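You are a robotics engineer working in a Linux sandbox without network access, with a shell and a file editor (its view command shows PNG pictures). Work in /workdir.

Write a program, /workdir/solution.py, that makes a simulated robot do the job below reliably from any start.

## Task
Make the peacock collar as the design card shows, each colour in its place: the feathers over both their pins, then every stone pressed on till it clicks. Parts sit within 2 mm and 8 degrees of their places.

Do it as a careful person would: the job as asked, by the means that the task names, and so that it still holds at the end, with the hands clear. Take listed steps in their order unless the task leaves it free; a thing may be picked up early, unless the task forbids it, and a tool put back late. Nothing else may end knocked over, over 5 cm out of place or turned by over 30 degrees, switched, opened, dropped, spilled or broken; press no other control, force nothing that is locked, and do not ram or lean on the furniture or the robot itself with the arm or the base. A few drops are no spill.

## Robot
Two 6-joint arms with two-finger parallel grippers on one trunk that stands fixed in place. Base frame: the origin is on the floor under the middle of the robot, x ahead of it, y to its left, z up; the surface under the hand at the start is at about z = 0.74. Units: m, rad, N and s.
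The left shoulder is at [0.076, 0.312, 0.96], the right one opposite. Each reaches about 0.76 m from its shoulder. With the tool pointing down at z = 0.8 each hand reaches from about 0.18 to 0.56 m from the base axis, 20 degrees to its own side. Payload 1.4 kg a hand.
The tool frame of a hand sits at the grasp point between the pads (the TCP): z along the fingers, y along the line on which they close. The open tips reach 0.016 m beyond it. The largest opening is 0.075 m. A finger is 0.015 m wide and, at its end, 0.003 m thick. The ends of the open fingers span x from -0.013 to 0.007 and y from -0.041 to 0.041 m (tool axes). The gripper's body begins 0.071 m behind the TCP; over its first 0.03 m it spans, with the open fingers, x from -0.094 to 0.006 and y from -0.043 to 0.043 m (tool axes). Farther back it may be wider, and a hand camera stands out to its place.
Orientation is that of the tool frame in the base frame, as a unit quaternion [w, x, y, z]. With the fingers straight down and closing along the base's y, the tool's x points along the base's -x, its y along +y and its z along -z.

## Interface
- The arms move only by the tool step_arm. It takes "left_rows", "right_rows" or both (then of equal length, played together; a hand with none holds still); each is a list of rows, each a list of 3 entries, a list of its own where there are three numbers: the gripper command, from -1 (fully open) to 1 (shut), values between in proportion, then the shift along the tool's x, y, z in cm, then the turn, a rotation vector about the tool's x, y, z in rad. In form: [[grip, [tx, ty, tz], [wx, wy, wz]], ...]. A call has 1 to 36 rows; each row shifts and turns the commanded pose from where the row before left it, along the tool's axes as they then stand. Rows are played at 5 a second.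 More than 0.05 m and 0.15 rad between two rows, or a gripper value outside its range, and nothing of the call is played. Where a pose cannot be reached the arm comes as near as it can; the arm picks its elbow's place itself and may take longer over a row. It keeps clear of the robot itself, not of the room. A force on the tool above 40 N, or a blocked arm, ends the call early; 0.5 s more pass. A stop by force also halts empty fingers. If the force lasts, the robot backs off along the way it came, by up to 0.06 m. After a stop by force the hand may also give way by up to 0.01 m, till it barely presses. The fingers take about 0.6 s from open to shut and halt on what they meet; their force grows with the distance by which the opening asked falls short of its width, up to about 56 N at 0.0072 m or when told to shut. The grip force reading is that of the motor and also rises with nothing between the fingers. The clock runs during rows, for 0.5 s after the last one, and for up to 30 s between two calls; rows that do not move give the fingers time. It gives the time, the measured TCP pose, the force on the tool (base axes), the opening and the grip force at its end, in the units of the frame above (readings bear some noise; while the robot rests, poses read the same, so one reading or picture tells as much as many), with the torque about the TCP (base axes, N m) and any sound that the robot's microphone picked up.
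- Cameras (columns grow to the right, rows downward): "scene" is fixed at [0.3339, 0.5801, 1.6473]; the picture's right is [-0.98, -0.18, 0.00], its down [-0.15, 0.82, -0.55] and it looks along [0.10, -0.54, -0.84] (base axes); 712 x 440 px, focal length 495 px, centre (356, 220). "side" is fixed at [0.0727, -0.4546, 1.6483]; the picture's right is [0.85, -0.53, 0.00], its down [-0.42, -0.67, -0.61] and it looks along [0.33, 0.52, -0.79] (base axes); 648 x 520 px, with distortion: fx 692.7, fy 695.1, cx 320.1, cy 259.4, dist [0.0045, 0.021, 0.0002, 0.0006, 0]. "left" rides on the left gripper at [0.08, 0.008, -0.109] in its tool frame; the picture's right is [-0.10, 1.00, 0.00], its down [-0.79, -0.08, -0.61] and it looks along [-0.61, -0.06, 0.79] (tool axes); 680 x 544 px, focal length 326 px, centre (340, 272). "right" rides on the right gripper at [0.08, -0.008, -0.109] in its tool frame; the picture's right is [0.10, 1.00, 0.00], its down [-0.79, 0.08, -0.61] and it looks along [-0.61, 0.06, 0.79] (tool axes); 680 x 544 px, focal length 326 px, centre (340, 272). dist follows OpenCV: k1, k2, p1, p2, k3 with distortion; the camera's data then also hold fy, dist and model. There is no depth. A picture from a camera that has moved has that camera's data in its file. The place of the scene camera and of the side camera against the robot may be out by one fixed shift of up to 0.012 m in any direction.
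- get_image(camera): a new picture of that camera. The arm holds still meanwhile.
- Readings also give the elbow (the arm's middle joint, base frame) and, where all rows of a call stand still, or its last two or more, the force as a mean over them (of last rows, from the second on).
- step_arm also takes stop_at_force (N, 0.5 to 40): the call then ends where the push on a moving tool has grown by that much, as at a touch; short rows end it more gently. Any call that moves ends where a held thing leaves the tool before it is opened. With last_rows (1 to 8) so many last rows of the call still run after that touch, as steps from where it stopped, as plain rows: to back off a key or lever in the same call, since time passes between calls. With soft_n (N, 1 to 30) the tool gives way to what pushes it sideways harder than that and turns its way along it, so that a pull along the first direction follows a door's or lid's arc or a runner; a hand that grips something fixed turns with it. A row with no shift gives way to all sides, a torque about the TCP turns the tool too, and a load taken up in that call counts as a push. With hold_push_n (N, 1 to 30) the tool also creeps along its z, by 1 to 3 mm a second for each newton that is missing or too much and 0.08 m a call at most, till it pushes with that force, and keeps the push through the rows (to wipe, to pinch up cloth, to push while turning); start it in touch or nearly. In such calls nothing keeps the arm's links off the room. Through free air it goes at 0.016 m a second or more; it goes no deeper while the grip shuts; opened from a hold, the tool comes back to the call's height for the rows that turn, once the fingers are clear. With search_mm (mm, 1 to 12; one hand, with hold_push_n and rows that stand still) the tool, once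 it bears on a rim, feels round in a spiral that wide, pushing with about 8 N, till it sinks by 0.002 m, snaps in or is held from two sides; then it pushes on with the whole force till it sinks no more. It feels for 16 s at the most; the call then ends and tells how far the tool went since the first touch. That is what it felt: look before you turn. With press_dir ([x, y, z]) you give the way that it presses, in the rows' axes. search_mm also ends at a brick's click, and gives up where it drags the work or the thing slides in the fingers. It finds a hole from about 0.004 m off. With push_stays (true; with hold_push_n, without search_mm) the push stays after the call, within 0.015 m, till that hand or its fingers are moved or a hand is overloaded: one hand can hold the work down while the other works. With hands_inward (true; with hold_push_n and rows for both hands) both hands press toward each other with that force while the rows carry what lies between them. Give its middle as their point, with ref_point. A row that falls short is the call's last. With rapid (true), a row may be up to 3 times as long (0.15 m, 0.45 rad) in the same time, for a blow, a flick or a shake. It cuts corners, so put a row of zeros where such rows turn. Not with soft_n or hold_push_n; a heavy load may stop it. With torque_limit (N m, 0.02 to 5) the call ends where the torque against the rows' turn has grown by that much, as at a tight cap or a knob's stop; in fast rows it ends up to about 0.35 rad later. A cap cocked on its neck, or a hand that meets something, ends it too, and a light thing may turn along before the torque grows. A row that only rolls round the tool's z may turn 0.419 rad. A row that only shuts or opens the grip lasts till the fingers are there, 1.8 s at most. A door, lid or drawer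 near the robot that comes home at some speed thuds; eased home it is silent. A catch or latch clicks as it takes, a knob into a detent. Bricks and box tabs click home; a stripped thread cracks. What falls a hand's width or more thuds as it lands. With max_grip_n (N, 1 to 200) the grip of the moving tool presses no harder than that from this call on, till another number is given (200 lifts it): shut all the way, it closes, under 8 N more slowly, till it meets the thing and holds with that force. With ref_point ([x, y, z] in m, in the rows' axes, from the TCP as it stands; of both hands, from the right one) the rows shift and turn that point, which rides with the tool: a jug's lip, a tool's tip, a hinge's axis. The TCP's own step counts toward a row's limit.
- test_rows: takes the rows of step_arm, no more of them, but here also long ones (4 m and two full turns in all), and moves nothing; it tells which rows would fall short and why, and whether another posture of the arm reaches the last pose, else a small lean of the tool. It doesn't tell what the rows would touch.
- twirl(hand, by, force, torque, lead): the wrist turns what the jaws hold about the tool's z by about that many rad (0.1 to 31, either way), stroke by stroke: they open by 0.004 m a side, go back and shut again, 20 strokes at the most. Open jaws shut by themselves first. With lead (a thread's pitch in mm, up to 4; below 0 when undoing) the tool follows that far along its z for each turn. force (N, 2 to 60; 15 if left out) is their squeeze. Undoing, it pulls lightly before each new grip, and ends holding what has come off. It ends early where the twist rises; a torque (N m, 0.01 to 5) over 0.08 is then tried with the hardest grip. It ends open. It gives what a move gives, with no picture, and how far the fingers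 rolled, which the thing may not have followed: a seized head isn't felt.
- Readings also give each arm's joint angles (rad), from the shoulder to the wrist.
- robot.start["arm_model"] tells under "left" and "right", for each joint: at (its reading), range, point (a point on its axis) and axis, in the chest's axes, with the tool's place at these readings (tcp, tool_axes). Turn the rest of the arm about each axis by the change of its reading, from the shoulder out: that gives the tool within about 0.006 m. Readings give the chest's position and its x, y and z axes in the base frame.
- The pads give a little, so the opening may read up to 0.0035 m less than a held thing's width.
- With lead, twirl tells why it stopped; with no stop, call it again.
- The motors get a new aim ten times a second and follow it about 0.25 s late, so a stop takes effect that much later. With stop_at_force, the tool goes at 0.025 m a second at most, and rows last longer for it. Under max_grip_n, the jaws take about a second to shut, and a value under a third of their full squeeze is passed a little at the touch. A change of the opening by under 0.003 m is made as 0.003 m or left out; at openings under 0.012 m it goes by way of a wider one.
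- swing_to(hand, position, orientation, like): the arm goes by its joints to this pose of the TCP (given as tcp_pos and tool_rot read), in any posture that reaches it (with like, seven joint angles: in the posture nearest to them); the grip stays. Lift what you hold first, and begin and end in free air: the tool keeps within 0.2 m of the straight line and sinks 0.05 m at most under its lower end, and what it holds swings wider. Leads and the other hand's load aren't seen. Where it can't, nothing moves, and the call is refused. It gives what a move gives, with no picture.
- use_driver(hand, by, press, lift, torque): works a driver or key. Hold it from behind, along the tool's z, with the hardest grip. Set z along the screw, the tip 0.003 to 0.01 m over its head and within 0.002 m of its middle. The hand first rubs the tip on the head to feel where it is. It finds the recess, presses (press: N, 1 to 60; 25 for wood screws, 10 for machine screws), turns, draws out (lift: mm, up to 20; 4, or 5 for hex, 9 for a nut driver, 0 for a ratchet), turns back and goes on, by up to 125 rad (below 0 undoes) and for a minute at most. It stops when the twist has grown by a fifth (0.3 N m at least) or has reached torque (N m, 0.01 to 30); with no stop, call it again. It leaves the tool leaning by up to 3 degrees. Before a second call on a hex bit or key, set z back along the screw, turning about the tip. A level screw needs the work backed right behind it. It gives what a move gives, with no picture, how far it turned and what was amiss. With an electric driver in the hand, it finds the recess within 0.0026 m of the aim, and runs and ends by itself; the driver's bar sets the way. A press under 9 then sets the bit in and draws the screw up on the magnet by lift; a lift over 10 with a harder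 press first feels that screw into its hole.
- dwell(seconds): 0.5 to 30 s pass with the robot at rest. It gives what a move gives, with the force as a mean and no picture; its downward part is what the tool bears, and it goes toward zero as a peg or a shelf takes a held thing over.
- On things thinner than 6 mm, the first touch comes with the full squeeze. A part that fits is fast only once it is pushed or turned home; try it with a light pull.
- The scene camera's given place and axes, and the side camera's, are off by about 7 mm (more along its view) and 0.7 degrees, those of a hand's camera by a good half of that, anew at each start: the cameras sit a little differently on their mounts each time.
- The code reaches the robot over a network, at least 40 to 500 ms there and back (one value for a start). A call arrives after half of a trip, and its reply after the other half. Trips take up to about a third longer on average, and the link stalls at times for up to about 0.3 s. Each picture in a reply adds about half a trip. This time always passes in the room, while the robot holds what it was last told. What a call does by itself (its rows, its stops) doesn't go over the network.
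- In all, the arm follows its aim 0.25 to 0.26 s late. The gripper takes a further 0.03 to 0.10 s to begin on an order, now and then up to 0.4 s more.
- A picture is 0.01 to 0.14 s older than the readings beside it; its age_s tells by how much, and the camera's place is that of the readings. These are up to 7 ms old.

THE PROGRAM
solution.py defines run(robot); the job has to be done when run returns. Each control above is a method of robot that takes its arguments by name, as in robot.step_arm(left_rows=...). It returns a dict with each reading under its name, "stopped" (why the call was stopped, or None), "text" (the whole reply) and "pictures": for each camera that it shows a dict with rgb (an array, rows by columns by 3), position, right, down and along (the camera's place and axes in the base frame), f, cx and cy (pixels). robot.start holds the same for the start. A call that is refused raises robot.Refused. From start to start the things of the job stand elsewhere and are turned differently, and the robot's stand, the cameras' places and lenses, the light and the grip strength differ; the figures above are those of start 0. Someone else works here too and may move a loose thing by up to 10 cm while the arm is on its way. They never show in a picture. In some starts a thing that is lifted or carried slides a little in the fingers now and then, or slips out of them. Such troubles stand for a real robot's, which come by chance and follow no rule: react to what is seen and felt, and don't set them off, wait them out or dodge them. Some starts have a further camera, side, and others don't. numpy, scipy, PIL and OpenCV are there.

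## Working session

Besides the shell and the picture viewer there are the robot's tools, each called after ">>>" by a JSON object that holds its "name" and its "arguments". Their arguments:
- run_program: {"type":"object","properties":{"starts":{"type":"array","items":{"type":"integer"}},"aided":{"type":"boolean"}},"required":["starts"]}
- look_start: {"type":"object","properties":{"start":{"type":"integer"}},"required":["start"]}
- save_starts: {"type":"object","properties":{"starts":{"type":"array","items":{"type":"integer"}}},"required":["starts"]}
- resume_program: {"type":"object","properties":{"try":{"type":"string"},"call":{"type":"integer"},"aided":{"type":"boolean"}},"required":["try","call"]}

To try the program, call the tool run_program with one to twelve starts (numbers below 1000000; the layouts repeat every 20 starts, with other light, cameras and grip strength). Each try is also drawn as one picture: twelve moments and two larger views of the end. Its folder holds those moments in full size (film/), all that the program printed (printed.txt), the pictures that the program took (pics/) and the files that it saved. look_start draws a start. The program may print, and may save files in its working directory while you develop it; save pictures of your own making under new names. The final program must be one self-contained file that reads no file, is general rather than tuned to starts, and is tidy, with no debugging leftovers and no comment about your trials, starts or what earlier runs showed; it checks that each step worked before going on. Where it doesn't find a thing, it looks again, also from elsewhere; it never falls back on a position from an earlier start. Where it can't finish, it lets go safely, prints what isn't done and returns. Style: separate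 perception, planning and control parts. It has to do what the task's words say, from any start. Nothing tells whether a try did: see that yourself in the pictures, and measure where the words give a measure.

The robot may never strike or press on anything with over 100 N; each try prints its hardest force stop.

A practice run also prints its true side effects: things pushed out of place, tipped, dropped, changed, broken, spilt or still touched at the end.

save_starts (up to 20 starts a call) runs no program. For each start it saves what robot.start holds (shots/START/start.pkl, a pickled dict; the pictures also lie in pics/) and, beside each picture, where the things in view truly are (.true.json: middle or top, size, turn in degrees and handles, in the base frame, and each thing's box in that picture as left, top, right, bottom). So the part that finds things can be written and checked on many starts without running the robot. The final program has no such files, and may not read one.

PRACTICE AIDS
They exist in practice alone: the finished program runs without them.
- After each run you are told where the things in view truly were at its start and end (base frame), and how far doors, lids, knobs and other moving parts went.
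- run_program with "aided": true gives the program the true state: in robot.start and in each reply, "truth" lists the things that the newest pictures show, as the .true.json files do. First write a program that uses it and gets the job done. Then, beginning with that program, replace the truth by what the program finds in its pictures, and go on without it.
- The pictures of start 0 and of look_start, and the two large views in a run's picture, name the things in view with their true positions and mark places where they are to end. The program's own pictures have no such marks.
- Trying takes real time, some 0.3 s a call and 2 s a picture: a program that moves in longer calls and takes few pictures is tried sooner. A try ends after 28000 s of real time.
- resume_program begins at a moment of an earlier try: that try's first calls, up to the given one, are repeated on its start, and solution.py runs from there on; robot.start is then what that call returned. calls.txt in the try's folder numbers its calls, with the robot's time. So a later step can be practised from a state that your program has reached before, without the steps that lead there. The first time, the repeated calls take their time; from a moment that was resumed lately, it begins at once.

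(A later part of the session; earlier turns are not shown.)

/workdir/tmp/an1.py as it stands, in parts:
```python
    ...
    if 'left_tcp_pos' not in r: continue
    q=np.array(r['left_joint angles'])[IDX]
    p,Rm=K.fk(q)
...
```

View /workdir/tmp/a.png

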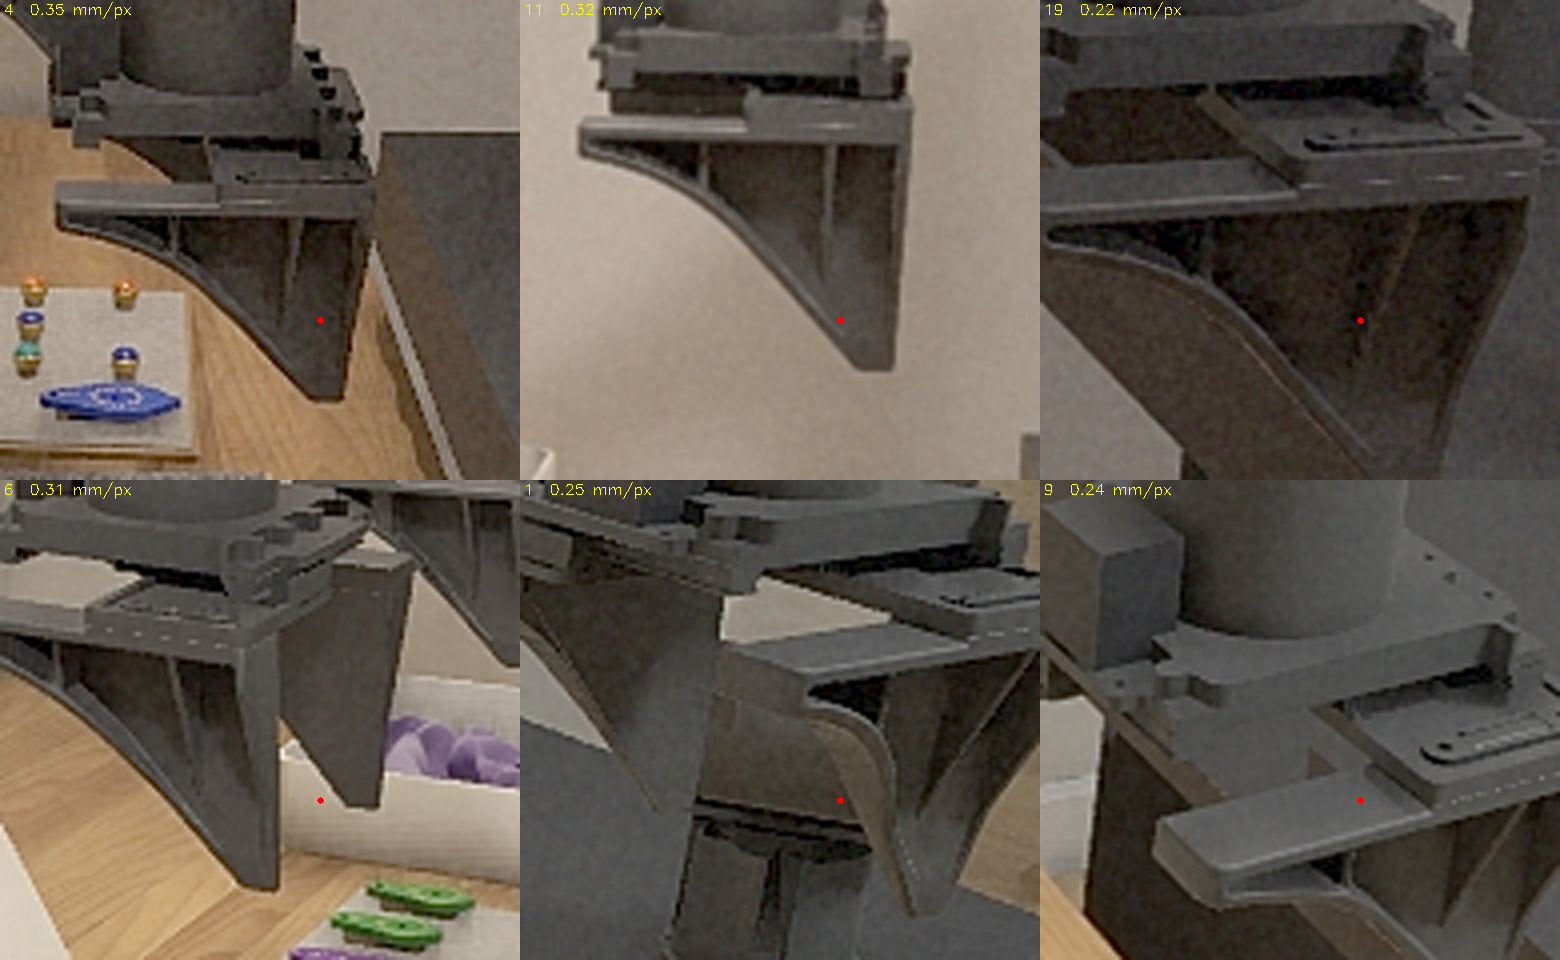

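```bash
cd /workdir; cat > tmp/devlib.py <<'E'
import numpy as np, pickle, time, os, sys
from scipy.spatial.transform import Rotation as Rot
def q2R(q): return Rot.from_quat([q[1],q[2],q[3],q[0]]).as_matrix()
IDX=[0,1,3,4,5,6]
class Kin:
    def __init__(s,start,h):
        m=start['arm_model'][h]
        s.q0=np.array(m['at'])[IDX]
        s.pt=np.array(m['point'])[IDX]+np.array([0,0,0.96]);s.ax=np.array(m['axis'])[IDX]
        s.ax/=np.linalg.norm(s.ax,axis=1)[:,None]
        s.p=np.array(m['tcp'])+np.array([0,0,0.96]);s.R=Rot.from_matrix(np.array(m['tool_axes']).T).as_matrix()
    def fk(s,q,jac=False):
        R=np.eye(3);t=np.zeros(3);A=[];Pp=[]
        for i in range(6):
            A.append(R@s.ax[i]);Pp.append(R@s.pt[i]+t)
            Ri=Rot.from_rotvec(s.ax[i]*(q[i]-s.q0[i])).as_matrix()
            t=R@(s.pt[i]-Ri@s.pt[i])+t;R=R@Ri
        p=R@s.p+t;Rt=R@s.R
        if jac:
            A=np.array(A);J=np.vstack([np.cross(A,p-np.array(Pp)).T,A.T]);return p,Rt,J
        return p,Rt
    def ik(s,p,R,q):
        q=np.array(q,float)
        for _ in range(60):
            p1,R1,J=s.fk(q,True)
            e=np.r_[p-p1,Rot.from_matrix(R@R1.T).as_rotvec()]
            d=np.linalg.solve(J,e);q+=d*min(1,0.3/max(1e-9,abs(d).max()))
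            q[2]=max(q[2],0.3)
            if abs(d).max()<1e-7:break
        else: raise ValueError('ik %s'%p)
        return q
def down(yaw,pitch=0,roll=0):
    return Rot.from_euler('ZYX',[yaw,-pitch,roll]).as_matrix()@np.diag([-1.,1,-1])
LOG=[]
class Arm:
    def __init__(s,robot,h):
        s.robot=robot;s.h=h;s.K=Kin(robot.start,h);s.qc=s.K.q0.copy();s.g=-1;s.r=robot.start;s.tag=''
    def goq(s,q,g=None,n=None,hold=0,**kw):
        if g is not None:s.g=g
        p0,R0=s.K.fk(s.qc);p1,R1=s.K.fk(q)
        n=n or int(max(1,np.ceil(np.linalg.norm(p1-p0)/0.025),np.ceil(abs(q-s.qc).max()/0.1)))
        return s.path([s.qc+(q-s.qc)*(i+1)/n for i in range(n)]+[q]*hold,**kw)
    def path(s,qs,**kw):
        rows=[];p0,R0=s.K.fk(s.qc)
        for q in qs:
            p1,R1=s.K.fk(q)
            rows.append([s.g,(R0.T@(p1-p0)*100).tolist(),Rot.from_matrix(R0.T@R1).as_rotvec().tolist()]);p0,R0=p1,R1
        s.qc=np.array(qs[-1])
        s.r=r=s.robot.step_arm(**{s.h+'_rows':rows},**kw)
        if r['stopped'] or 'out of reach' in r['text']: print('!!',r['stopped'],r['text'])
        LOG.append(dict(k='move',h=s.h,qc=s.qc.copy(),r=r,tag=s.tag))
        return r
    def go(s,p,R,**kw):
        return s.goq(s.K.ik(np.array(p),R,s.qc),**kw)
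    def look(s):
        r=s.robot.get_image(camera=s.h)
        LOG.append(dict(k='pic',h=s.h,qc=s.qc.copy(),r=s.r,pic=r['pictures'][s.h],truth=r.get('truth'),tag=s.tag))
        return r['pictures'][s.h]
def save(): pickle.dump(LOG,open('log.pkl','wb'))
E
cat tmp/devlib.py > solution.py; cat >> solution.py <<'E'
def run(robot):
    try: main(robot)
    finally: save()
def main(robot):
    L=Arm(robot,'left');R=Arm(robot,'right')
    R.go([0.3,-0.32,0.95],down(0))
    L.tag='collar'
    for p,y,t in [((0.38,0.03,0.90),0,0),((0.38,0.03,0.85),0,0),((0.36,0.03,0.81),0,0),((0.40,0.03,0.81),0,0),((0.42,0.03,0.83),0,0.3),((0.34,0.03,0.81),0,0.45),
                  ((0.36,0.07,0.82),-0.7,0.45),((0.38,0.06,0.82),-0.7,0),((0.40,0.06,0.82),-1.5,0),((0.40,0.10,0.81),-1.5,0.4),((0.42,0.05,0.86),-1.5,0),((0.38,0.03,0.86),0.6,0),((0.36,0.0,0.82),0.9,0.2)]:
        L.go(p,down(y,t));L.look()
    L.tag='ramp'
    L.go((0.36,0.05,0.83),down(-0.3,0.15));L.look()
    q0=L.qc.copy();sg=np.array([1,1,-1,1,1,1])
    k=0
    for a in list(range(2,52,2))+list(range(48,-30,-2))+list(range(-26,30,2)):
        L.goq(q0+sg*a*1e-3*np.array([0.6,1,1,0.6,0.6,0.6]),n=1)
        k+=1
        if k%3==0:L.look()
    L.tag='parts'
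    L.go((0.36,0.1,0.9),down(0))
    for p,y,t in [((0.45,0.277,0.85),0,0),((0.46,0.277,0.80),0,0),((0.46,0.277,0.80),0,0.4),((0.46,0.277,0.80),0,0.7),((0.44,0.277,0.82),-1.5,0),((0.44,0.36,0.80),-1.5,0.7),((0.34,0.33,0.80),-1.5,0.7),((0.34,0.28,0.80),0,0.7),((0.34,0.28,0.80),0,0.0)]:
        L.go(p,down(y,t));L.look()
    L.tag='fingers'
    L.go((0.33,0.05,0.90),down(0))
    for g in (-1,-0.5,0,0.3,0.6,1):
        L.goq(L.qc,g=g,hold=3);L.look()
    R.tag='fingers'
    R.go((0.36,-0.2,0.92),down(1.5,0.6));R.look()
    R.go((0.36,-0.08,0.91),down(1.5,0.9));R.look()
    R.go((0.36,-0.04,0.92),down(1.5,0.9));R.look()
    R.go((0.36,-0.2,0.92),down(1.5,0.6))
    R.go((0.36,-0.2,0.92),down(0,0))
    L.go((0.3,0.3,0.95),down(0))
    R.tag='parts'
    for p,y,t in [((0.40,-0.2,0.88),0,0),((0.33,-0.2,0.82),0,0),((0.31,-0.185,0.80),0,0),((0.31,-0.185,0.80),0,0.4),((0.30,-0.185,0.81),1.5,0.0)]:
        R.go(p,down(y,t));R.look()
    R.tag='collar'
    for p,y,t in [((0.38,0.0,0.87),0,0),((0.36,0.0,0.82),0,0.2),((0.38,-0.02,0.82),0.7,0.1),((0.40,-0.04,0.82),1.5,0.1)]:
        R.go(p,down(y,t));R.look()
    R.tag='fingers'
    for g in (-1,-0.5,0,0.3,0.6,1):
        R.goq(R.qc,g=g,hold=3);R.look()
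E
python3 - <<'E'
import json,glob
T={}
for f in glob.glob('/workdir/shots/3/pics/*.true.json'):
    for t in json.load(open(f))['things']: T[tuple(t['centre'])]=t['name']
print(T)
E
```

```text
{(0.283, -0.187, 0.758): 'large feather drop', (0.44, 0.276, 0.758): 'feather drop', (0.433, -0.274, 0.758): 'feather drop', (0.443, 0.381, 0.758): 'feather drop', (0.426, -0.17, 0.758): 'feather drop', (0.439, 0.225, 0.758): 'feather drop', (0.436, -0.325, 0.758): 'feather drop', (0.442, 0.33, 0.758): 'feather drop', (0.429, -0.221, 0.758): 'feather drop', (0.344, 0.28, 0.76): 'snap stone', (0.288, 0.232, 0.76): 'snap stone', (0.337, -0.279, 0.76): 'snap stone', (0.29, 0.327, 0.76): 'snap stone', (0.285, -0.332, 0.76): 'snap stone', (0.343, 0.23, 0.76): 'snap stone', (0.279, -0.238, 0.76): 'snap stone'}
```

>>> {"name": "run_program", "arguments": {"starts": [3], "aided": true}}

```text
start 3: the program ran to its end; ended at 204 s after 222 calls; force stops 0; side effects: none; picture: runs/004_start3/film.png
truly, at the start (base frame, m): large feather drop middle [0.283, -0.187, 0.758], turned -176.0 degrees; feather drop middle [0.44, 0.276, 0.758], turned 178.0 degrees; feather drop middle [0.433, -0.274, 0.758], turned -176.0 degrees; feather drop middle [0.443, 0.381, 0.758], turned 178.0 degrees; feather drop middle [0.426, -0.17, 0.758], turned -176.0 degrees; feather drop middle [0.439, 0.225, 0.758], turned 178.0 degrees; feather drop middle [0.436, -0.325, 0.758], turned -176.0 degrees; feather drop middle [0.442, 0.33, 0.758], turned 178.0 degrees; feather drop middle [0.429, -0.221, 0.758], turned -176.0 degrees; snap stone middle [0.344, 0.28, 0.76], turned 88.0 degrees; snap stone middle [0.288, 0.232, 0.76], turned 88.0 degrees; snap stone middle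 [0.337, -0.279, 0.76], turned 94.0 degrees; snap stone middle [0.29, 0.327, 0.76], turned 88.0 degrees; snap stone middle [0.285, -0.332, 0.76], turned 94.0 degrees; snap stone middle [0.343, 0.23, 0.76], turned 88.0 degrees; snap stone middle [0.279, -0.238, 0.76], turned 94.0 degrees
truly, at the end (base frame, m): large feather drop middle [0.283, -0.187, 0.758], turned -176.0 degrees; feather drop middle [0.44, 0.276, 0.758], turned 178.0 degrees; feather drop middle [0.433, -0.274, 0.758], turned -176.0 degrees; feather drop middle [0.443, 0.381, 0.758], turned 178.0 degrees; feather drop middle [0.426, -0.17, 0.758], turned -176.0 degrees; feather drop middle [0.439, 0.225, 0.758], turned 178.0 degrees; feather drop middle [0.436, -0.325, 0.758], turned -176.0 degrees; feather drop middle [0.442, 0.33, 0.758], turned 178.0 degrees; feather drop middle [0.429, -0.221, 0.758], turned -176.0 degrees; snap stone middle [0.344, 0.28, 0.76], turned 88.0 degrees; snap stone middle [0.288, 0.232, 0.76], turned 88.0 degrees; snap stone middle [0.337, -0.279, 0.76], turned 94.0 degrees; snap stone middle [0.29, 0.327, 0.76], turned 88.0 degrees; snap stone middle [0.285, -0.332, 0.76], turned 94.0 degrees; snap stone middle [0.343, 0.23, 0.76], turned 88.0 degrees; snap stone middle [0.279, -0.238, 0.76], turned 94.0 degrees
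```

```bash
cd /workdir; grep -c '!!' runs/004_start3/printed.txt; cat > tmp/an2.py <<'E'
import pickle,sys,cv2;sys.path.insert(0,'tmp')
from kin import *
import matplotlib; matplotlib.use('Agg'); import matplotlib.pyplot as plt
st=pickle.load(open('shots/3/start.pkl','rb'));K=Kin(st,'left')
L=pickle.load(open('runs/004_start3/log.pkl','rb'))
Q=[];C=[]
for e in L:
    if e['k']=='move' and e['tag']=='ramp':
        r=e['r'];q=np.array(r['left_joint angles'])[IDX];Q.append(q);C.append(e['qc'])
Q=np.array(Q);C=np.array(C)
f,a=plt.subplots(2,3,figsize=(15,9))
for i in range(6):
    ax=a.flat[i];ax.plot((C[:,i]-C[0,i])*1e3,(Q[:,i]-C[0,i])*1e3,'.-');ax.grid();ax.set_title(str(i+1))
plt.tight_layout();plt.savefig('tmp/a.png',dpi=90)
E
python3 tmp/an2.py; python3 -c "import matplotlib, numba" ; pip list 2>/dev/null | head -50
```

```text
0Traceback (most recent call last):
  File "/workdir/tmp/an2.py", line 3, in <module>
    import matplotlib; matplotlib.use('Agg'); import matplotlib.pyplot as plt
    ^^^^^^^^^^^^^^^^^
ModuleNotFoundError: No module named 'matplotlib'
Traceback (most recent call last):
  File "<string>", line 1, in <module>
    import matplotlib, numba
ModuleNotFoundError: No module named 'matplotlib'
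```

```bash
cd /workdir; cat > tmp/plot.py <<'E'
import cv2,numpy as np
COL=[(200,60,0),(0,0,220),(0,150,0),(160,0,160),(0,140,200),(90,90,90)]
def panel(series,title='',W=480,H=380,lines=True):
    im=np.full((H,W,3),255,np.uint8)
    X=np.concatenate([np.asarray(s[0],float) for s in series]);Y=np.concatenate([np.asarray(s[1],float) for s in series])
    x0,x1,y0,y1=np.nanmin(X),np.nanmax(X),np.nanmin(Y),np.nanmax(Y)
    dx=(x1-x0) or 1;dy=(y1-y0) or 1;x0-=dx*.04;x1+=dx*.04;y0-=dy*.05;y1+=dy*.05
    f=lambda x,y:(int(45+(x-x0)/(x1-x0)*(W-50)),int(H-20-(y-y0)/(y1-y0)*(H-25)))
    def ticks(a,b):
        s=10**np.floor(np.log10((b-a)/3));s*= 5 if (b-a)/s>20 else 2 if (b-a)/s>9 else 1
        return np.arange(np.ceil(a/s)*s,b,s)
    for t in ticks(x0,x1): cv2.line(im,f(t,y0),f(t,y1),(225,)*3);cv2.putText(im,'%g'%round(t,6),(f(t,y0)[0]-10,H-5),0,0.38,(0,0,0))
    for t in ticks(y0,y1): cv2.line(im,f(x0,t),f(x1,t),(225,)*3);cv2.putText(im,'%g'%round(t,6),(2,f(x0,t)[1]+4),0,0.38,(0,0,0))
    for k,(x,y) in enumerate(series):
        P=[f(a,b) for a,b in zip(x,y) if np.isfinite(b)]
        for p in P: cv2.circle(im,p,2,COL[k%6],-1)
        if lines: cv2.polylines(im,[np.array(P)],False,COL[k%6],1,cv2.LINE_AA)
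    cv2.putText(im,title,(50,16),0,0.5,(0,0,0))
    return im
def grid(ims,cols,out='/workdir/tmp/a.png'):
    ims=list(ims)
    H=max(i.shape[0] for i in ims);W=max(i.shape[1] for i in ims)
    ims=[cv2.copyMakeBorder(i,0,H-i.shape[0],0,W-i.shape[1],0) for i in ims]
    while len(ims)%cols: ims.append(np.zeros_like(ims[0]))
    cv2.imwrite(out,np.vstack([np.hstack(ims[i:i+cols]) for i in range(0,len(ims),cols)]))
E
cat > tmp/an2.py <<'E'
import pickle,sys,cv2;sys.path.insert(0,'tmp')
from kin import *
from plot import *
st=pickle.load(open('shots/3/start.pkl','rb'));K=Kin(st,'left')
L=pickle.load(open('runs/004_start3/log.pkl','rb'))
Q=[];C=[]
for e in L:
    if e['k']=='move' and e['tag']=='ramp':
        r=e['r'];q=np.array(r['left_joint angles'])[IDX];Q.append(q);C.append(e['qc'])
Q=np.array(Q);C=np.array(C)
grid([panel([((C[:,i]-C[0,i])*1e3,(Q[:,i]-C[0,i])*1e3)],'joint %d'%(i+1)) for i in range(6)],3)
P=[e for e in L if e['k']=='pic' and e['tag'] in('parts','fingers')]
print([(i,e['h'],e['tag']) for i,e in enumerate(P)])
grid([cv2.resize(P[i]['pic']['rgb'][:,:,::-1],None,fx=.8,fy=.8,interpolation=cv2.INTER_AREA) for i in (3,5,6,7,16,17)],3,'tmp/b.png')
E
python3 tmp/an2.py
```

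```text
[(0, 'left', 'parts'), (1, 'left', 'parts'), (2, 'left', 'parts'), (3, 'left', 'parts'), (4, 'left', 'parts'), (5, 'left', 'parts'), (6, 'left', 'parts'), (7, 'left', 'parts'), (8, 'left', 'parts'), (9, 'left', 'fingers'), (10, 'left', 'fingers'), (11, 'left', 'fingers'), (12, 'left', 'fingers'), (13, 'left', 'fingers'), (14, 'left', 'fingers'), (15, 'right', 'fingers'), (16, 'right', 'fingers'), (17, 'right', 'fingers'), (18, 'right', 'parts'), (19, 'right', 'parts'), (20, 'right', 'parts'), (21, 'right', 'parts'), (22, 'right', 'parts'), (23, 'right', 'fingers'), (24, 'right', 'fingers'), (25, 'right', 'fingers'), (26, 'right', 'fingers'), (27, 'right', 'fingers'), (28, 'right', 'fingers')]
```

View /workdir/tmp/a.png

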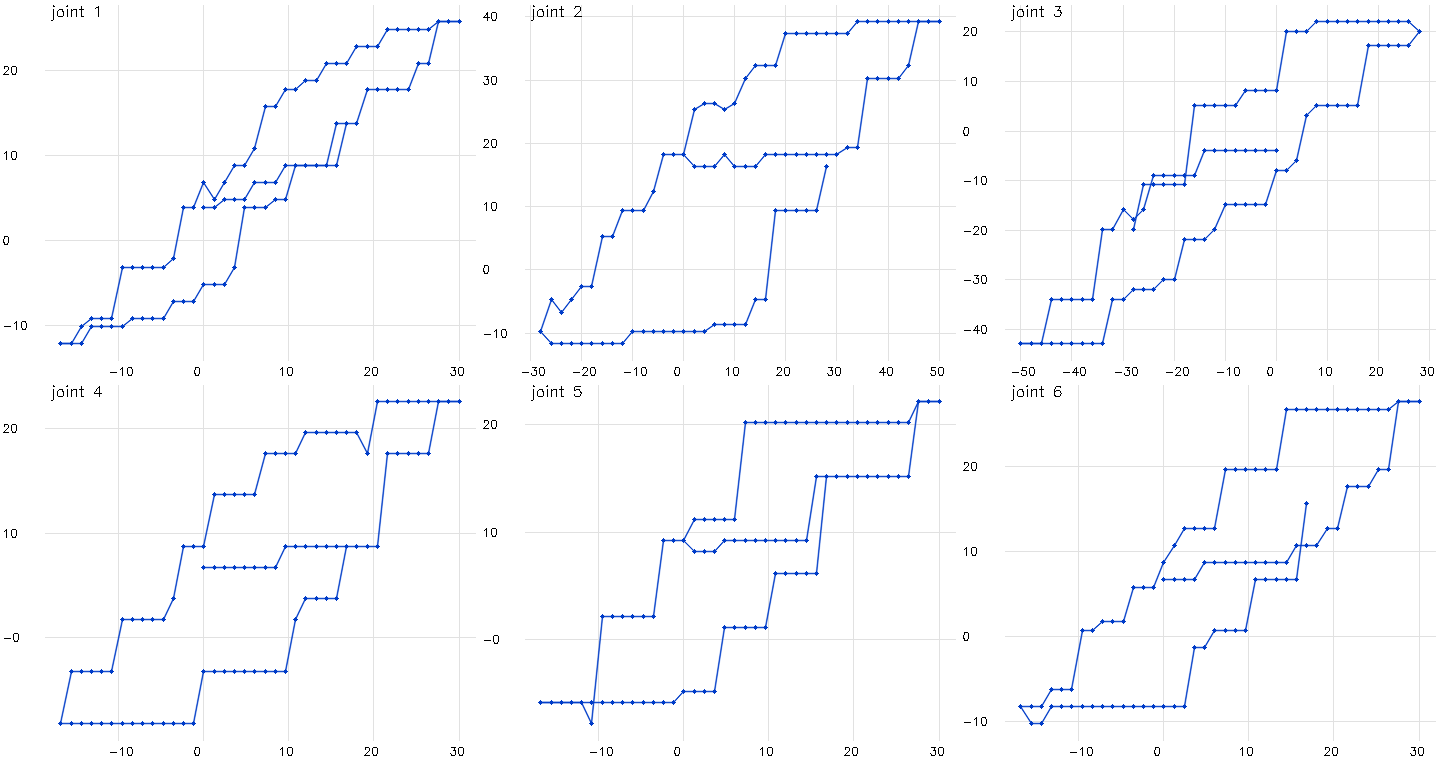

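View /workdir/tmp/b.png

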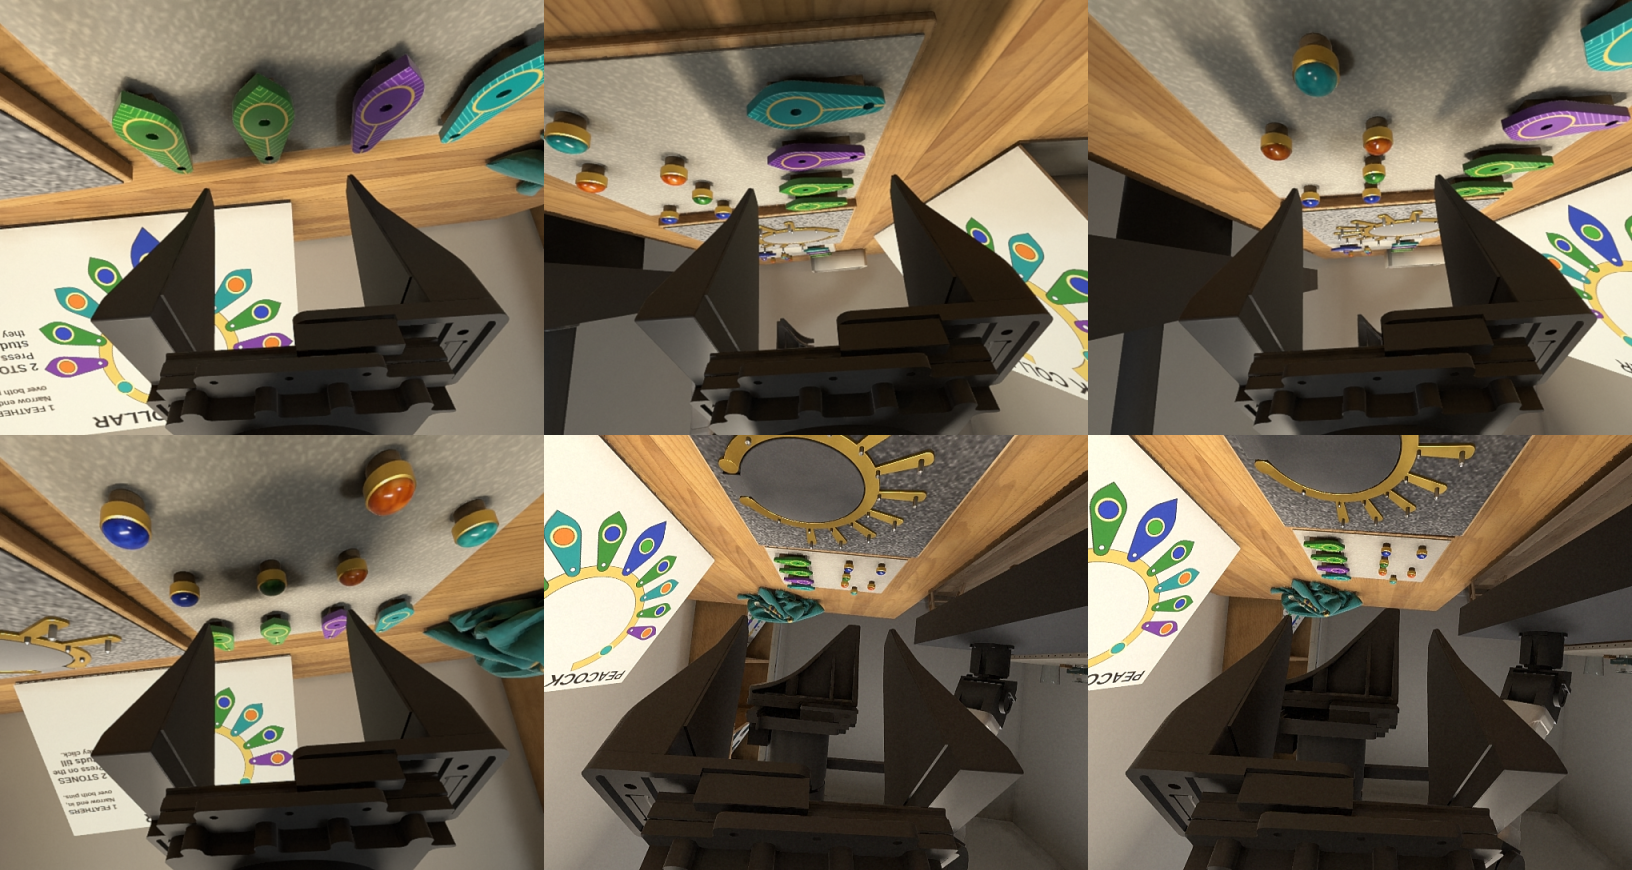

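```bash
cd /workdir; cat > tmp/cam.py <<'E'
import numpy as np,cv2
from scipy.spatial.transform import Rotation as Rot
class Cam:
    def __init__(s,p=None,R=None,t=None,f=325.8,cx=340.,cy=272.):
        if p is not None:
            R=Rot.from_matrix(np.array([p['right'],p['down'],p['along']]).T).as_matrix();t=np.array(p['position']);f,cx,cy=p['f'],p['cx'],p['cy']
        s.R,s.t,s.f,s.c=R,t,f,np.array([cx,cy])
    def proj(s,X):
        Y=(np.asarray(X)-s.t)@s.R;return Y[...,:2]/Y[...,2:]*s.f+s.c-0.5
    def ray(s,uv):
        uv=np.asarray(uv,float);d=np.concatenate([(uv+0.5-s.c)/s.f,np.ones(uv.shape[:-1]+(1,))],-1);return d@s.R.T
    def back(s,uv,z):
        d=s.ray(uv);return s.t+d*((z-s.t[2])/d[...,2:])
    def moved(s,x):
        return Cam(R=Rot.from_rotvec(x[3:]).as_matrix()@s.R,t=s.t+x[:3],f=s.f,cx=s.c[0],cy=s.c[1])
def rect(rgb,cam,c,half,z,res):
    n=int(2*half/res);g=(np.arange(n)-n/2+.5)*res
    X=np.stack([c[0]-g[:,None]+0*g,c[1]-g[None,:]+0*g[:,None],np.full((n,n),z)],-1)
    uv=cam.proj(X).astype(np.float32)
    return cv2.remap(np.ascontiguousarray(rgb),uv[...,0],uv[...,1],cv2.INTER_CUBIC)
E
cat > tmp/an3.py <<'E'
import pickle,sys,cv2;sys.path.insert(0,'tmp')
from kin import *
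from plot import *
from cam import *
L=pickle.load(open('runs/004_start3/log.pkl','rb'))
P=[e for e in L if e['k']=='pic' and e['tag']=='collar']
grid([rect(P[i]['pic']['rgb'][:,:,::-1],Cam(P[i]['pic']),(0.38,0.03),0.13,0.757,0.00035) for i in (0,10)],2)
E
python3 tmp/an3.py
```

```text
(no output)
```

View /workdir/tmp/a.png

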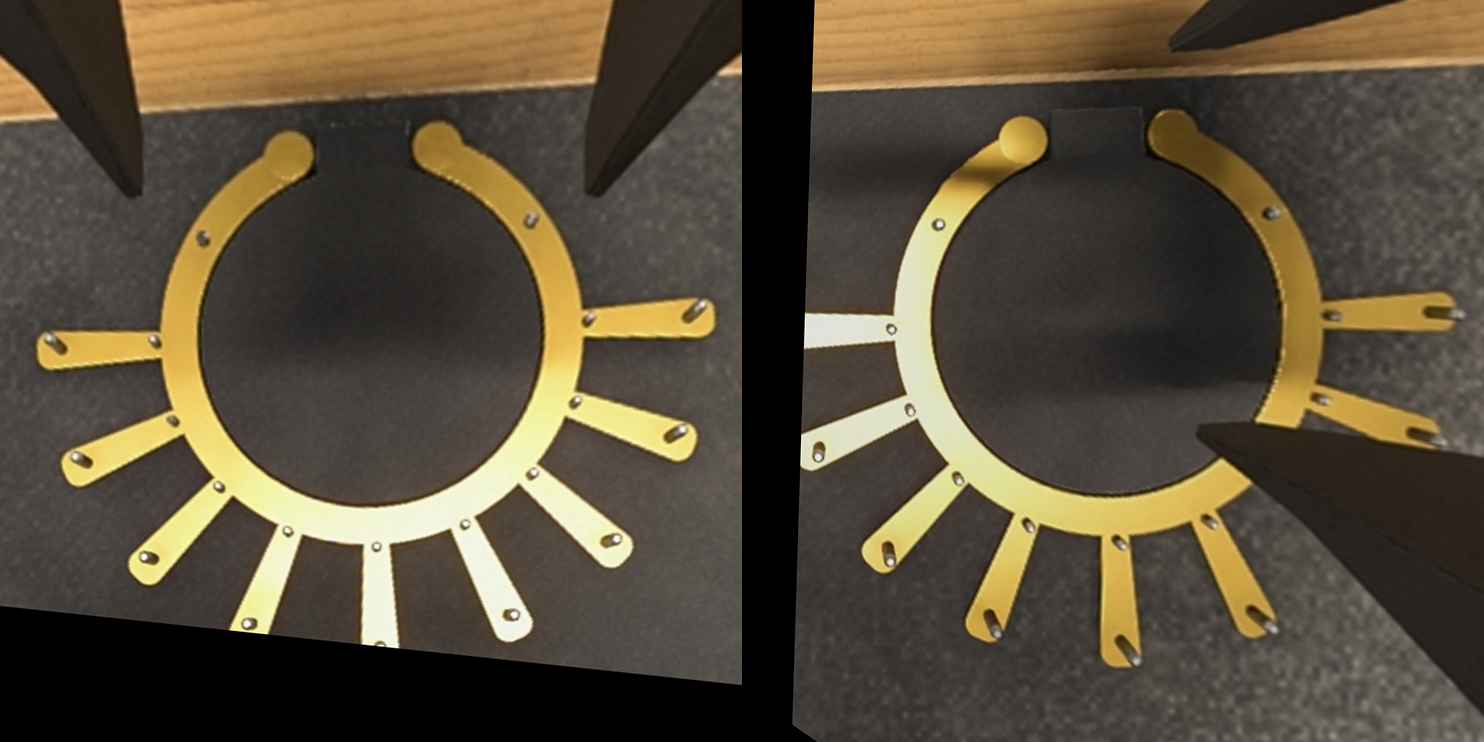

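```bash
cd /workdir; cat > tmp/ba.py <<'E'
import pickle,sys,cv2;sys.path.insert(0,'tmp')
from kin import *
from plot import *
from cam import *
from scipy.optimize import least_squares
from scipy.ndimage import map_coordinates,gaussian_filter1d
np.set_printoptions(suppress=True,linewidth=200,precision=2)
# g: r_in r_out step w0(80) w1(110) r_end   (mm,deg)
G0=np.array([60,73.3,22,4.6,6.5,118.5])
def contour(g):
    ri,ro,st,w0,w1,re=g;P=[];N=[];kind=[]
    for a in np.radians(np.arange(-150,151,3.)):
        d=np.array([-np.cos(a),np.sin(a)]);P.append(ri*d);N.append(-d);kind.append(0)
    for a in list(np.arange(95,148,3.))+list(-np.arange(95,148,3.))+[k*22+11+o for k in range(-4,4) for o in(-4.5,-1.5,1.5,4.5)]:
        a=np.radians(a);d=np.array([-np.cos(a),np.sin(a)]);P.append(ro*d);N.append(d);kind.append(1)
    for k in range(-4,5):
        a=np.radians(k*st);d=np.array([-np.cos(a),np.sin(a)]);n=np.array([-d[1],d[0]])
        for r in np.arange(77,113,2.5):
            for s in(-1,1):
                P.append(r*d+s*n*(w0+(w1-w0)*(r-80)/30));m=s*n-d*(w1-w0)/30;N.append(m/np.linalg.norm(m));kind.append(2)
        for o in(-1,0,1): P.append(re*d+o*n);N.append(d);kind.append(3)
    z=np.zeros((len(P),1))
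    return np.hstack([P,z])*1e-3,np.hstack([N,z]),np.array(kind)
def feat(rgb):
    f=rgb.astype(np.float32);return f[...,0]-0.7*f[...,2]
def search(F,cam,P,N,L):
    uv=cam.proj(P);T=np.cross(N,[0,0,1.]);t=cam.proj(P+T*1e-4)-uv;t/=np.linalg.norm(t,axis=1)[:,None]
    n=np.c_[-t[:,1],t[:,0]];n*=np.sign(((cam.proj(P+N*1e-4)-uv)*n).sum(1))[:,None]
    s=np.arange(-L-2,L+2.01,0.25)
    pr=0
    for o in(-1,0,1):
        X=uv[:,None]+s[None,:,None]*n[:,None]+o*t[:,None]
        pr=pr+map_coordinates(F,[X[...,1],X[...,0]],order=1,cval=np.nan)/3
    gr=-gaussian_filter1d(pr,2.5,axis=1,order=1)*4
    gr=np.nan_to_num(gr[:,8:-8]);s=s[8:-8]
    i=np.clip((gr*(1-0.3*(s/L)**2)).argmax(1),1,len(s)-2);k=np.arange(len(i))
    a,b,c=gr[k,i-1],gr[k,i],gr[k,i+1];d=s[i]+0.25*np.clip(0.5*(a-c)/np.minimum(a-2*b+c,-1e-6),-1,1)
    ok=(b>8)&(abs(d)<L-0.3)&np.isfinite(pr).all(1)
    return uv+d[:,None]*n,n,ok
def fingermask(rgb,h):
    m=np.zeros(rgb.shape[:2],np.uint8)
    pts=np.array([[255,222],[272,230],[272,400],[440,400],[428,215],[442,205],[650,380],[600,544],[150,544],[100,390]])
    if h=='right':pts[:,0]=680-pts[:,0]
    cv2.fillPoly(m,[pts],1);return m
def track(F,M,cam,g,Ls):
    P,N,kind=contour(g)
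    for L in Ls:
        m,n,ok=search(F,cam,P,N,L)
        ok&=map_coordinates(M,[np.nan_to_num(m[:,1]),np.nan_to_num(m[:,0])],order=0)==0
        sc=max(0.4,L/4)
        r=least_squares(lambda x:np.r_[((cam.moved(x).proj(P[ok])-m[ok])*n[ok]).sum(1),x[:3]*20,x[3:]*5],np.zeros(6),loss='cauchy',f_scale=sc,x_scale=[1e-3]*3+[1e-2]*3)
        cam=cam.moved(r.x)
    return cam,(m,n,ok),r.fun[:-6]
def tolocal(cam,c,yaw):
    Rz=Rot.from_euler('z',yaw).as_matrix();return Cam(R=Rz.T@cam.R,t=Rz.T@(cam.t-c))
def coarse(F,M,cam,g):
    P,N,kind=contour(g);Fb=cv2.GaussianBlur(F,(0,0),2);best=None
    for yaw in np.arange(-6,7,1.5):
      for dx in np.arange(-16,17,2):
        for dy in np.arange(-16,17,2):
            Rz=Rot.from_euler('z',yaw,degrees=True).as_matrix();c=Cam(R=Rz@cam.R,t=Rz@cam.t+np.array([dx,dy,0])*1e-3)
            a=c.proj(P[::3]-N[::3]*.002).astype(np.float32);b=c.proj(P[::3]+N[::3]*.002).astype(np.float32)
            s=np.clip(cv2.remap(Fb,a[None,:,0],a[None,:,1],1)-cv2.remap(Fb,b[None,:,0],b[None,:,1],1),-30,30).sum()
            if best is None or s>best[0]:best=(s,c)
    return best[1]
if __name__=='__main__':
    L=pickle.load(open('runs/004_start3/log.pkl','rb'))
    Pc=[e for e in L if e['k']=='pic' and e['tag']=='collar']
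    C=np.array([0.392,0.028,0.757]);g=G0.copy();cams=[];D=[]
    for e in Pc:
        F=feat(e['pic']['rgb']);M=fingermask(F,e['h']);cam=coarse(F,M,tolocal(Cam(e['pic']),C,0.04),g)
        cam,d,res=track(F,M,cam,g,[10,8,6,5,4,3,2,2]);cams.append(cam);D.append((F,M));print(d[2].sum(),np.median(abs(res)))
    for it in range(3):
        obs=[track(F,M,c,g,[2])[1] for (F,M),c in zip(D,cams)]
        def fun(x):
            gg=g.copy();gg[[0,2,3,4,5]]+=x[:5];P=contour(gg)[0]
            return np.concatenate([((c.moved(x[5+6*i:11+6*i]*1e-3).proj(P[ok])-m[ok])*n[ok]).sum(1) for i,(c,(m,n,ok)) in enumerate(zip(cams,obs))])
        r=least_squares(fun,np.zeros(5+6*len(cams)),loss='cauchy',f_scale=0.4,max_nfev=15)
        g[[0,2,3,4,5]]+=r.x[:5];cams=[c.moved(r.x[5+6*i:11+6*i]*1e-3) for i,c in enumerate(cams)]
        print(g,np.median(abs(r.fun)))
    pickle.dump((g,[(c.R,c.t) for c in cams]),open('tmp/ba.pkl','wb'))
    for e,c in zip(Pc,cams):
        c0=tolocal(Cam(e['pic']),C,0.04);Rt=q2R(e['r'][e['h']+'_tool_rot']);pt=np.array(e['r'][e['h']+'_tcp_pos'])
        cw=Cam(e['pic']);tip=cw.R.T@(pt+Rt@[0,0,0.016]-cw.t)
        print(e['h'],np.array(e['r'][e['h']+'_joint angles'])[IDX],'cam',(c.t-c0.t)*1e3,'tip',(c.t+c.R@tip-c0.t-c0.R@tip)*1e3,'rot',np.degrees(Rot.from_matrix(c.R@c0.R.T).as_rotvec()))
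E
time python3 tmp/ba.py
```

```text
350 0.3545523848405272
295 0.3823098843044396
235 0.5540057488004472
228 0.41453516414686176
182 0.3589798810433429
266 0.40208796784999784
265 0.48407723673771935
227 0.5867936188341881
248 0.35579489963732236
273 0.3277195840855902
283 0.42010008216345585
292 0.3222506343321844
273 0.41657880176627754
302 0.3288281672200206
267 0.3566056852565572
271 0.44470820690530266
268 0.3948586784690026
[ 60.08  73.3   22.27   4.9    6.57 117.83] 0.281454373286223
[ 60.16  73.3   22.36   4.98   6.64 117.37] 0.30530777582546564
[ 60.2   73.3   22.41   5.     6.66 117.06] 0.3075337466191508
left [0.63 0.74 1.11 1.3  1.56 0.63] cam [-16.22 -14.62  -8.83] tip [-8.53 -8.61 -4.07] rot [ 2.54 -3.56  0.39]
left [0.63 0.78 1.23 1.12 1.56 0.63] cam [-11.89 -14.14  -7.73] tip [-5.28 -8.11 -3.66] rot [ 2.54 -3.08  0.42]
left [0.66 0.78 1.43 0.94 1.56 0.65] cam [ -7.65 -15.26 -10.82] tip [-1.2  -8.67 -6.98] rot [ 2.72 -2.96  0.52]
left [0.62 0.89 1.22 1.02 1.56 0.62] cam [-12.26 -14.05  -8.46] tip [-4.12 -9.22 -3.13] rot [ 2.21 -3.85  0.12]
left [0.65 0.72 1.46 0.74 1.74 0.62] cam [ -6.98 -11.21  -5.23] tip [-3.89 -5.46 -2.14] rot [ 2.63 -1.78  0.67]
left [0.82 0.48 1.96 0.4  1.88 0.76] cam [ -3.78 -15.97  -7.79] tip [-0.79 -8.46 -3.85] rot [ 3.38 -2.05  1.34]
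left [ 0.65  0.37  2.1   0.24  1.56 -0.04] cam [-15.7 -19.4  -0.7] tip [ -9.08 -11.36  -1.72] rot [ 3.55 -2.68  1.94]
left [ 0.65  0.77  1.39  0.96  1.56 -0.05] cam [-16.58 -22.13  -2.68] tip [ -7.82 -13.44  -2.53] rot [ 3.61 -3.66  0.91]
left [ 0.69  0.78  1.37  0.98  1.57 -0.8 ] cam [-15.51 -17.05   3.92] tip [ -9.46 -10.37  -0.34] rot [ 3.05 -2.54  0.35]
left [ 0.48  0.55  1.84  0.56  1.24 -0.98] cam [-16.71 -10.41   7.3 ] tip [-12.5   -6.33   1.58] rot [ 2.69 -1.71  0.76]
left [ 0.68  0.83  1.13  1.18  1.57 -0.83] cam [-11.5  -20.79   8.67] tip [ -8.26 -11.39   2.78] rot [ 4.26 -1.49 -0.02]
left [0.6  0.71 1.36 1.09 1.57 1.2 ] cam [-12.67  -8.8   -9.81] tip [-6.32 -5.5  -4.95] rot [ 1.73 -2.87 -0.31]
left [0.76 0.7  1.5  0.96 1.76 1.66] cam [-3.78 -7.52 -6.16] tip [-1.51 -4.18 -2.16] rot [ 1.87 -1.2  -0.06]
right [0.68 0.84 1.06 1.23 1.58 0.68] cam [-17.65   0.33 -15.81] tip [-6.38 -3.95 -7.65] rot [-1.67 -5.42 -0.55]
right [0.77 0.71 1.51 0.79 1.7  0.75] cam [-10.81  -3.45 -14.78] tip [-3.03 -5.31 -7.06] rot [-0.46 -4.26 -0.57]
right [0.72 0.77 1.37 0.89 1.58 0.02] cam [-15.27   3.62  -9.07] tip [-5.46 -0.95 -4.96] rot [-1.72 -4.51 -0.92]
right [ 0.7   0.77  1.39  0.91  1.51 -0.79] cam [-12.28   1.36   1.99] tip [-5.15 -2.1  -0.19] rot [-1.69 -3.34 -0.2 ]
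real	0m24.983s
user	0m32.708s
sys	0m0.323s
```

```bash
cd /workdir; cat > tmp/ov.py <<'E'
import sys;sys.path.insert(0,'tmp')
from ba import *
L=pickle.load(open('runs/004_start3/log.pkl','rb'))
Pc=[e for e in L if e['k']=='pic' and e['tag']=='collar']
g,cs=pickle.load(open('tmp/ba.pkl','rb'));ims=[]
for i,box in((2,(150,90,550,290)),(5,(150,90,550,290))):
    e=Pc[i];c=Cam(R=cs[i][0],t=cs[i][1]);rgb=e['pic']['rgb'];F=feat(rgb)
    c,(m,n,ok),res=track(F,fingermask(F,e['h']),c,g,[3,2,2])
    x0,y0,x1,y1=box;S=4
    im=cv2.resize(rgb[y0:y1,x0:x1,::-1],None,fx=S,fy=S,interpolation=cv2.INTER_CUBIC)
    for p,mm,o in zip(c.proj(contour(g)[0]),m,ok):
        q=((p-[x0,y0]+.5)*S-.5).round().astype(int);cv2.circle(im,tuple(q),1,(0,0,255),-1)
        if o:q=((mm-[x0,y0]+.5)*S-.5).round().astype(int);cv2.circle(im,tuple(q),1,(255,255,0),-1)
    ims.append(im)
grid(ims,1)
E
python3 tmp/ov.py
```

```text
(no output)
```

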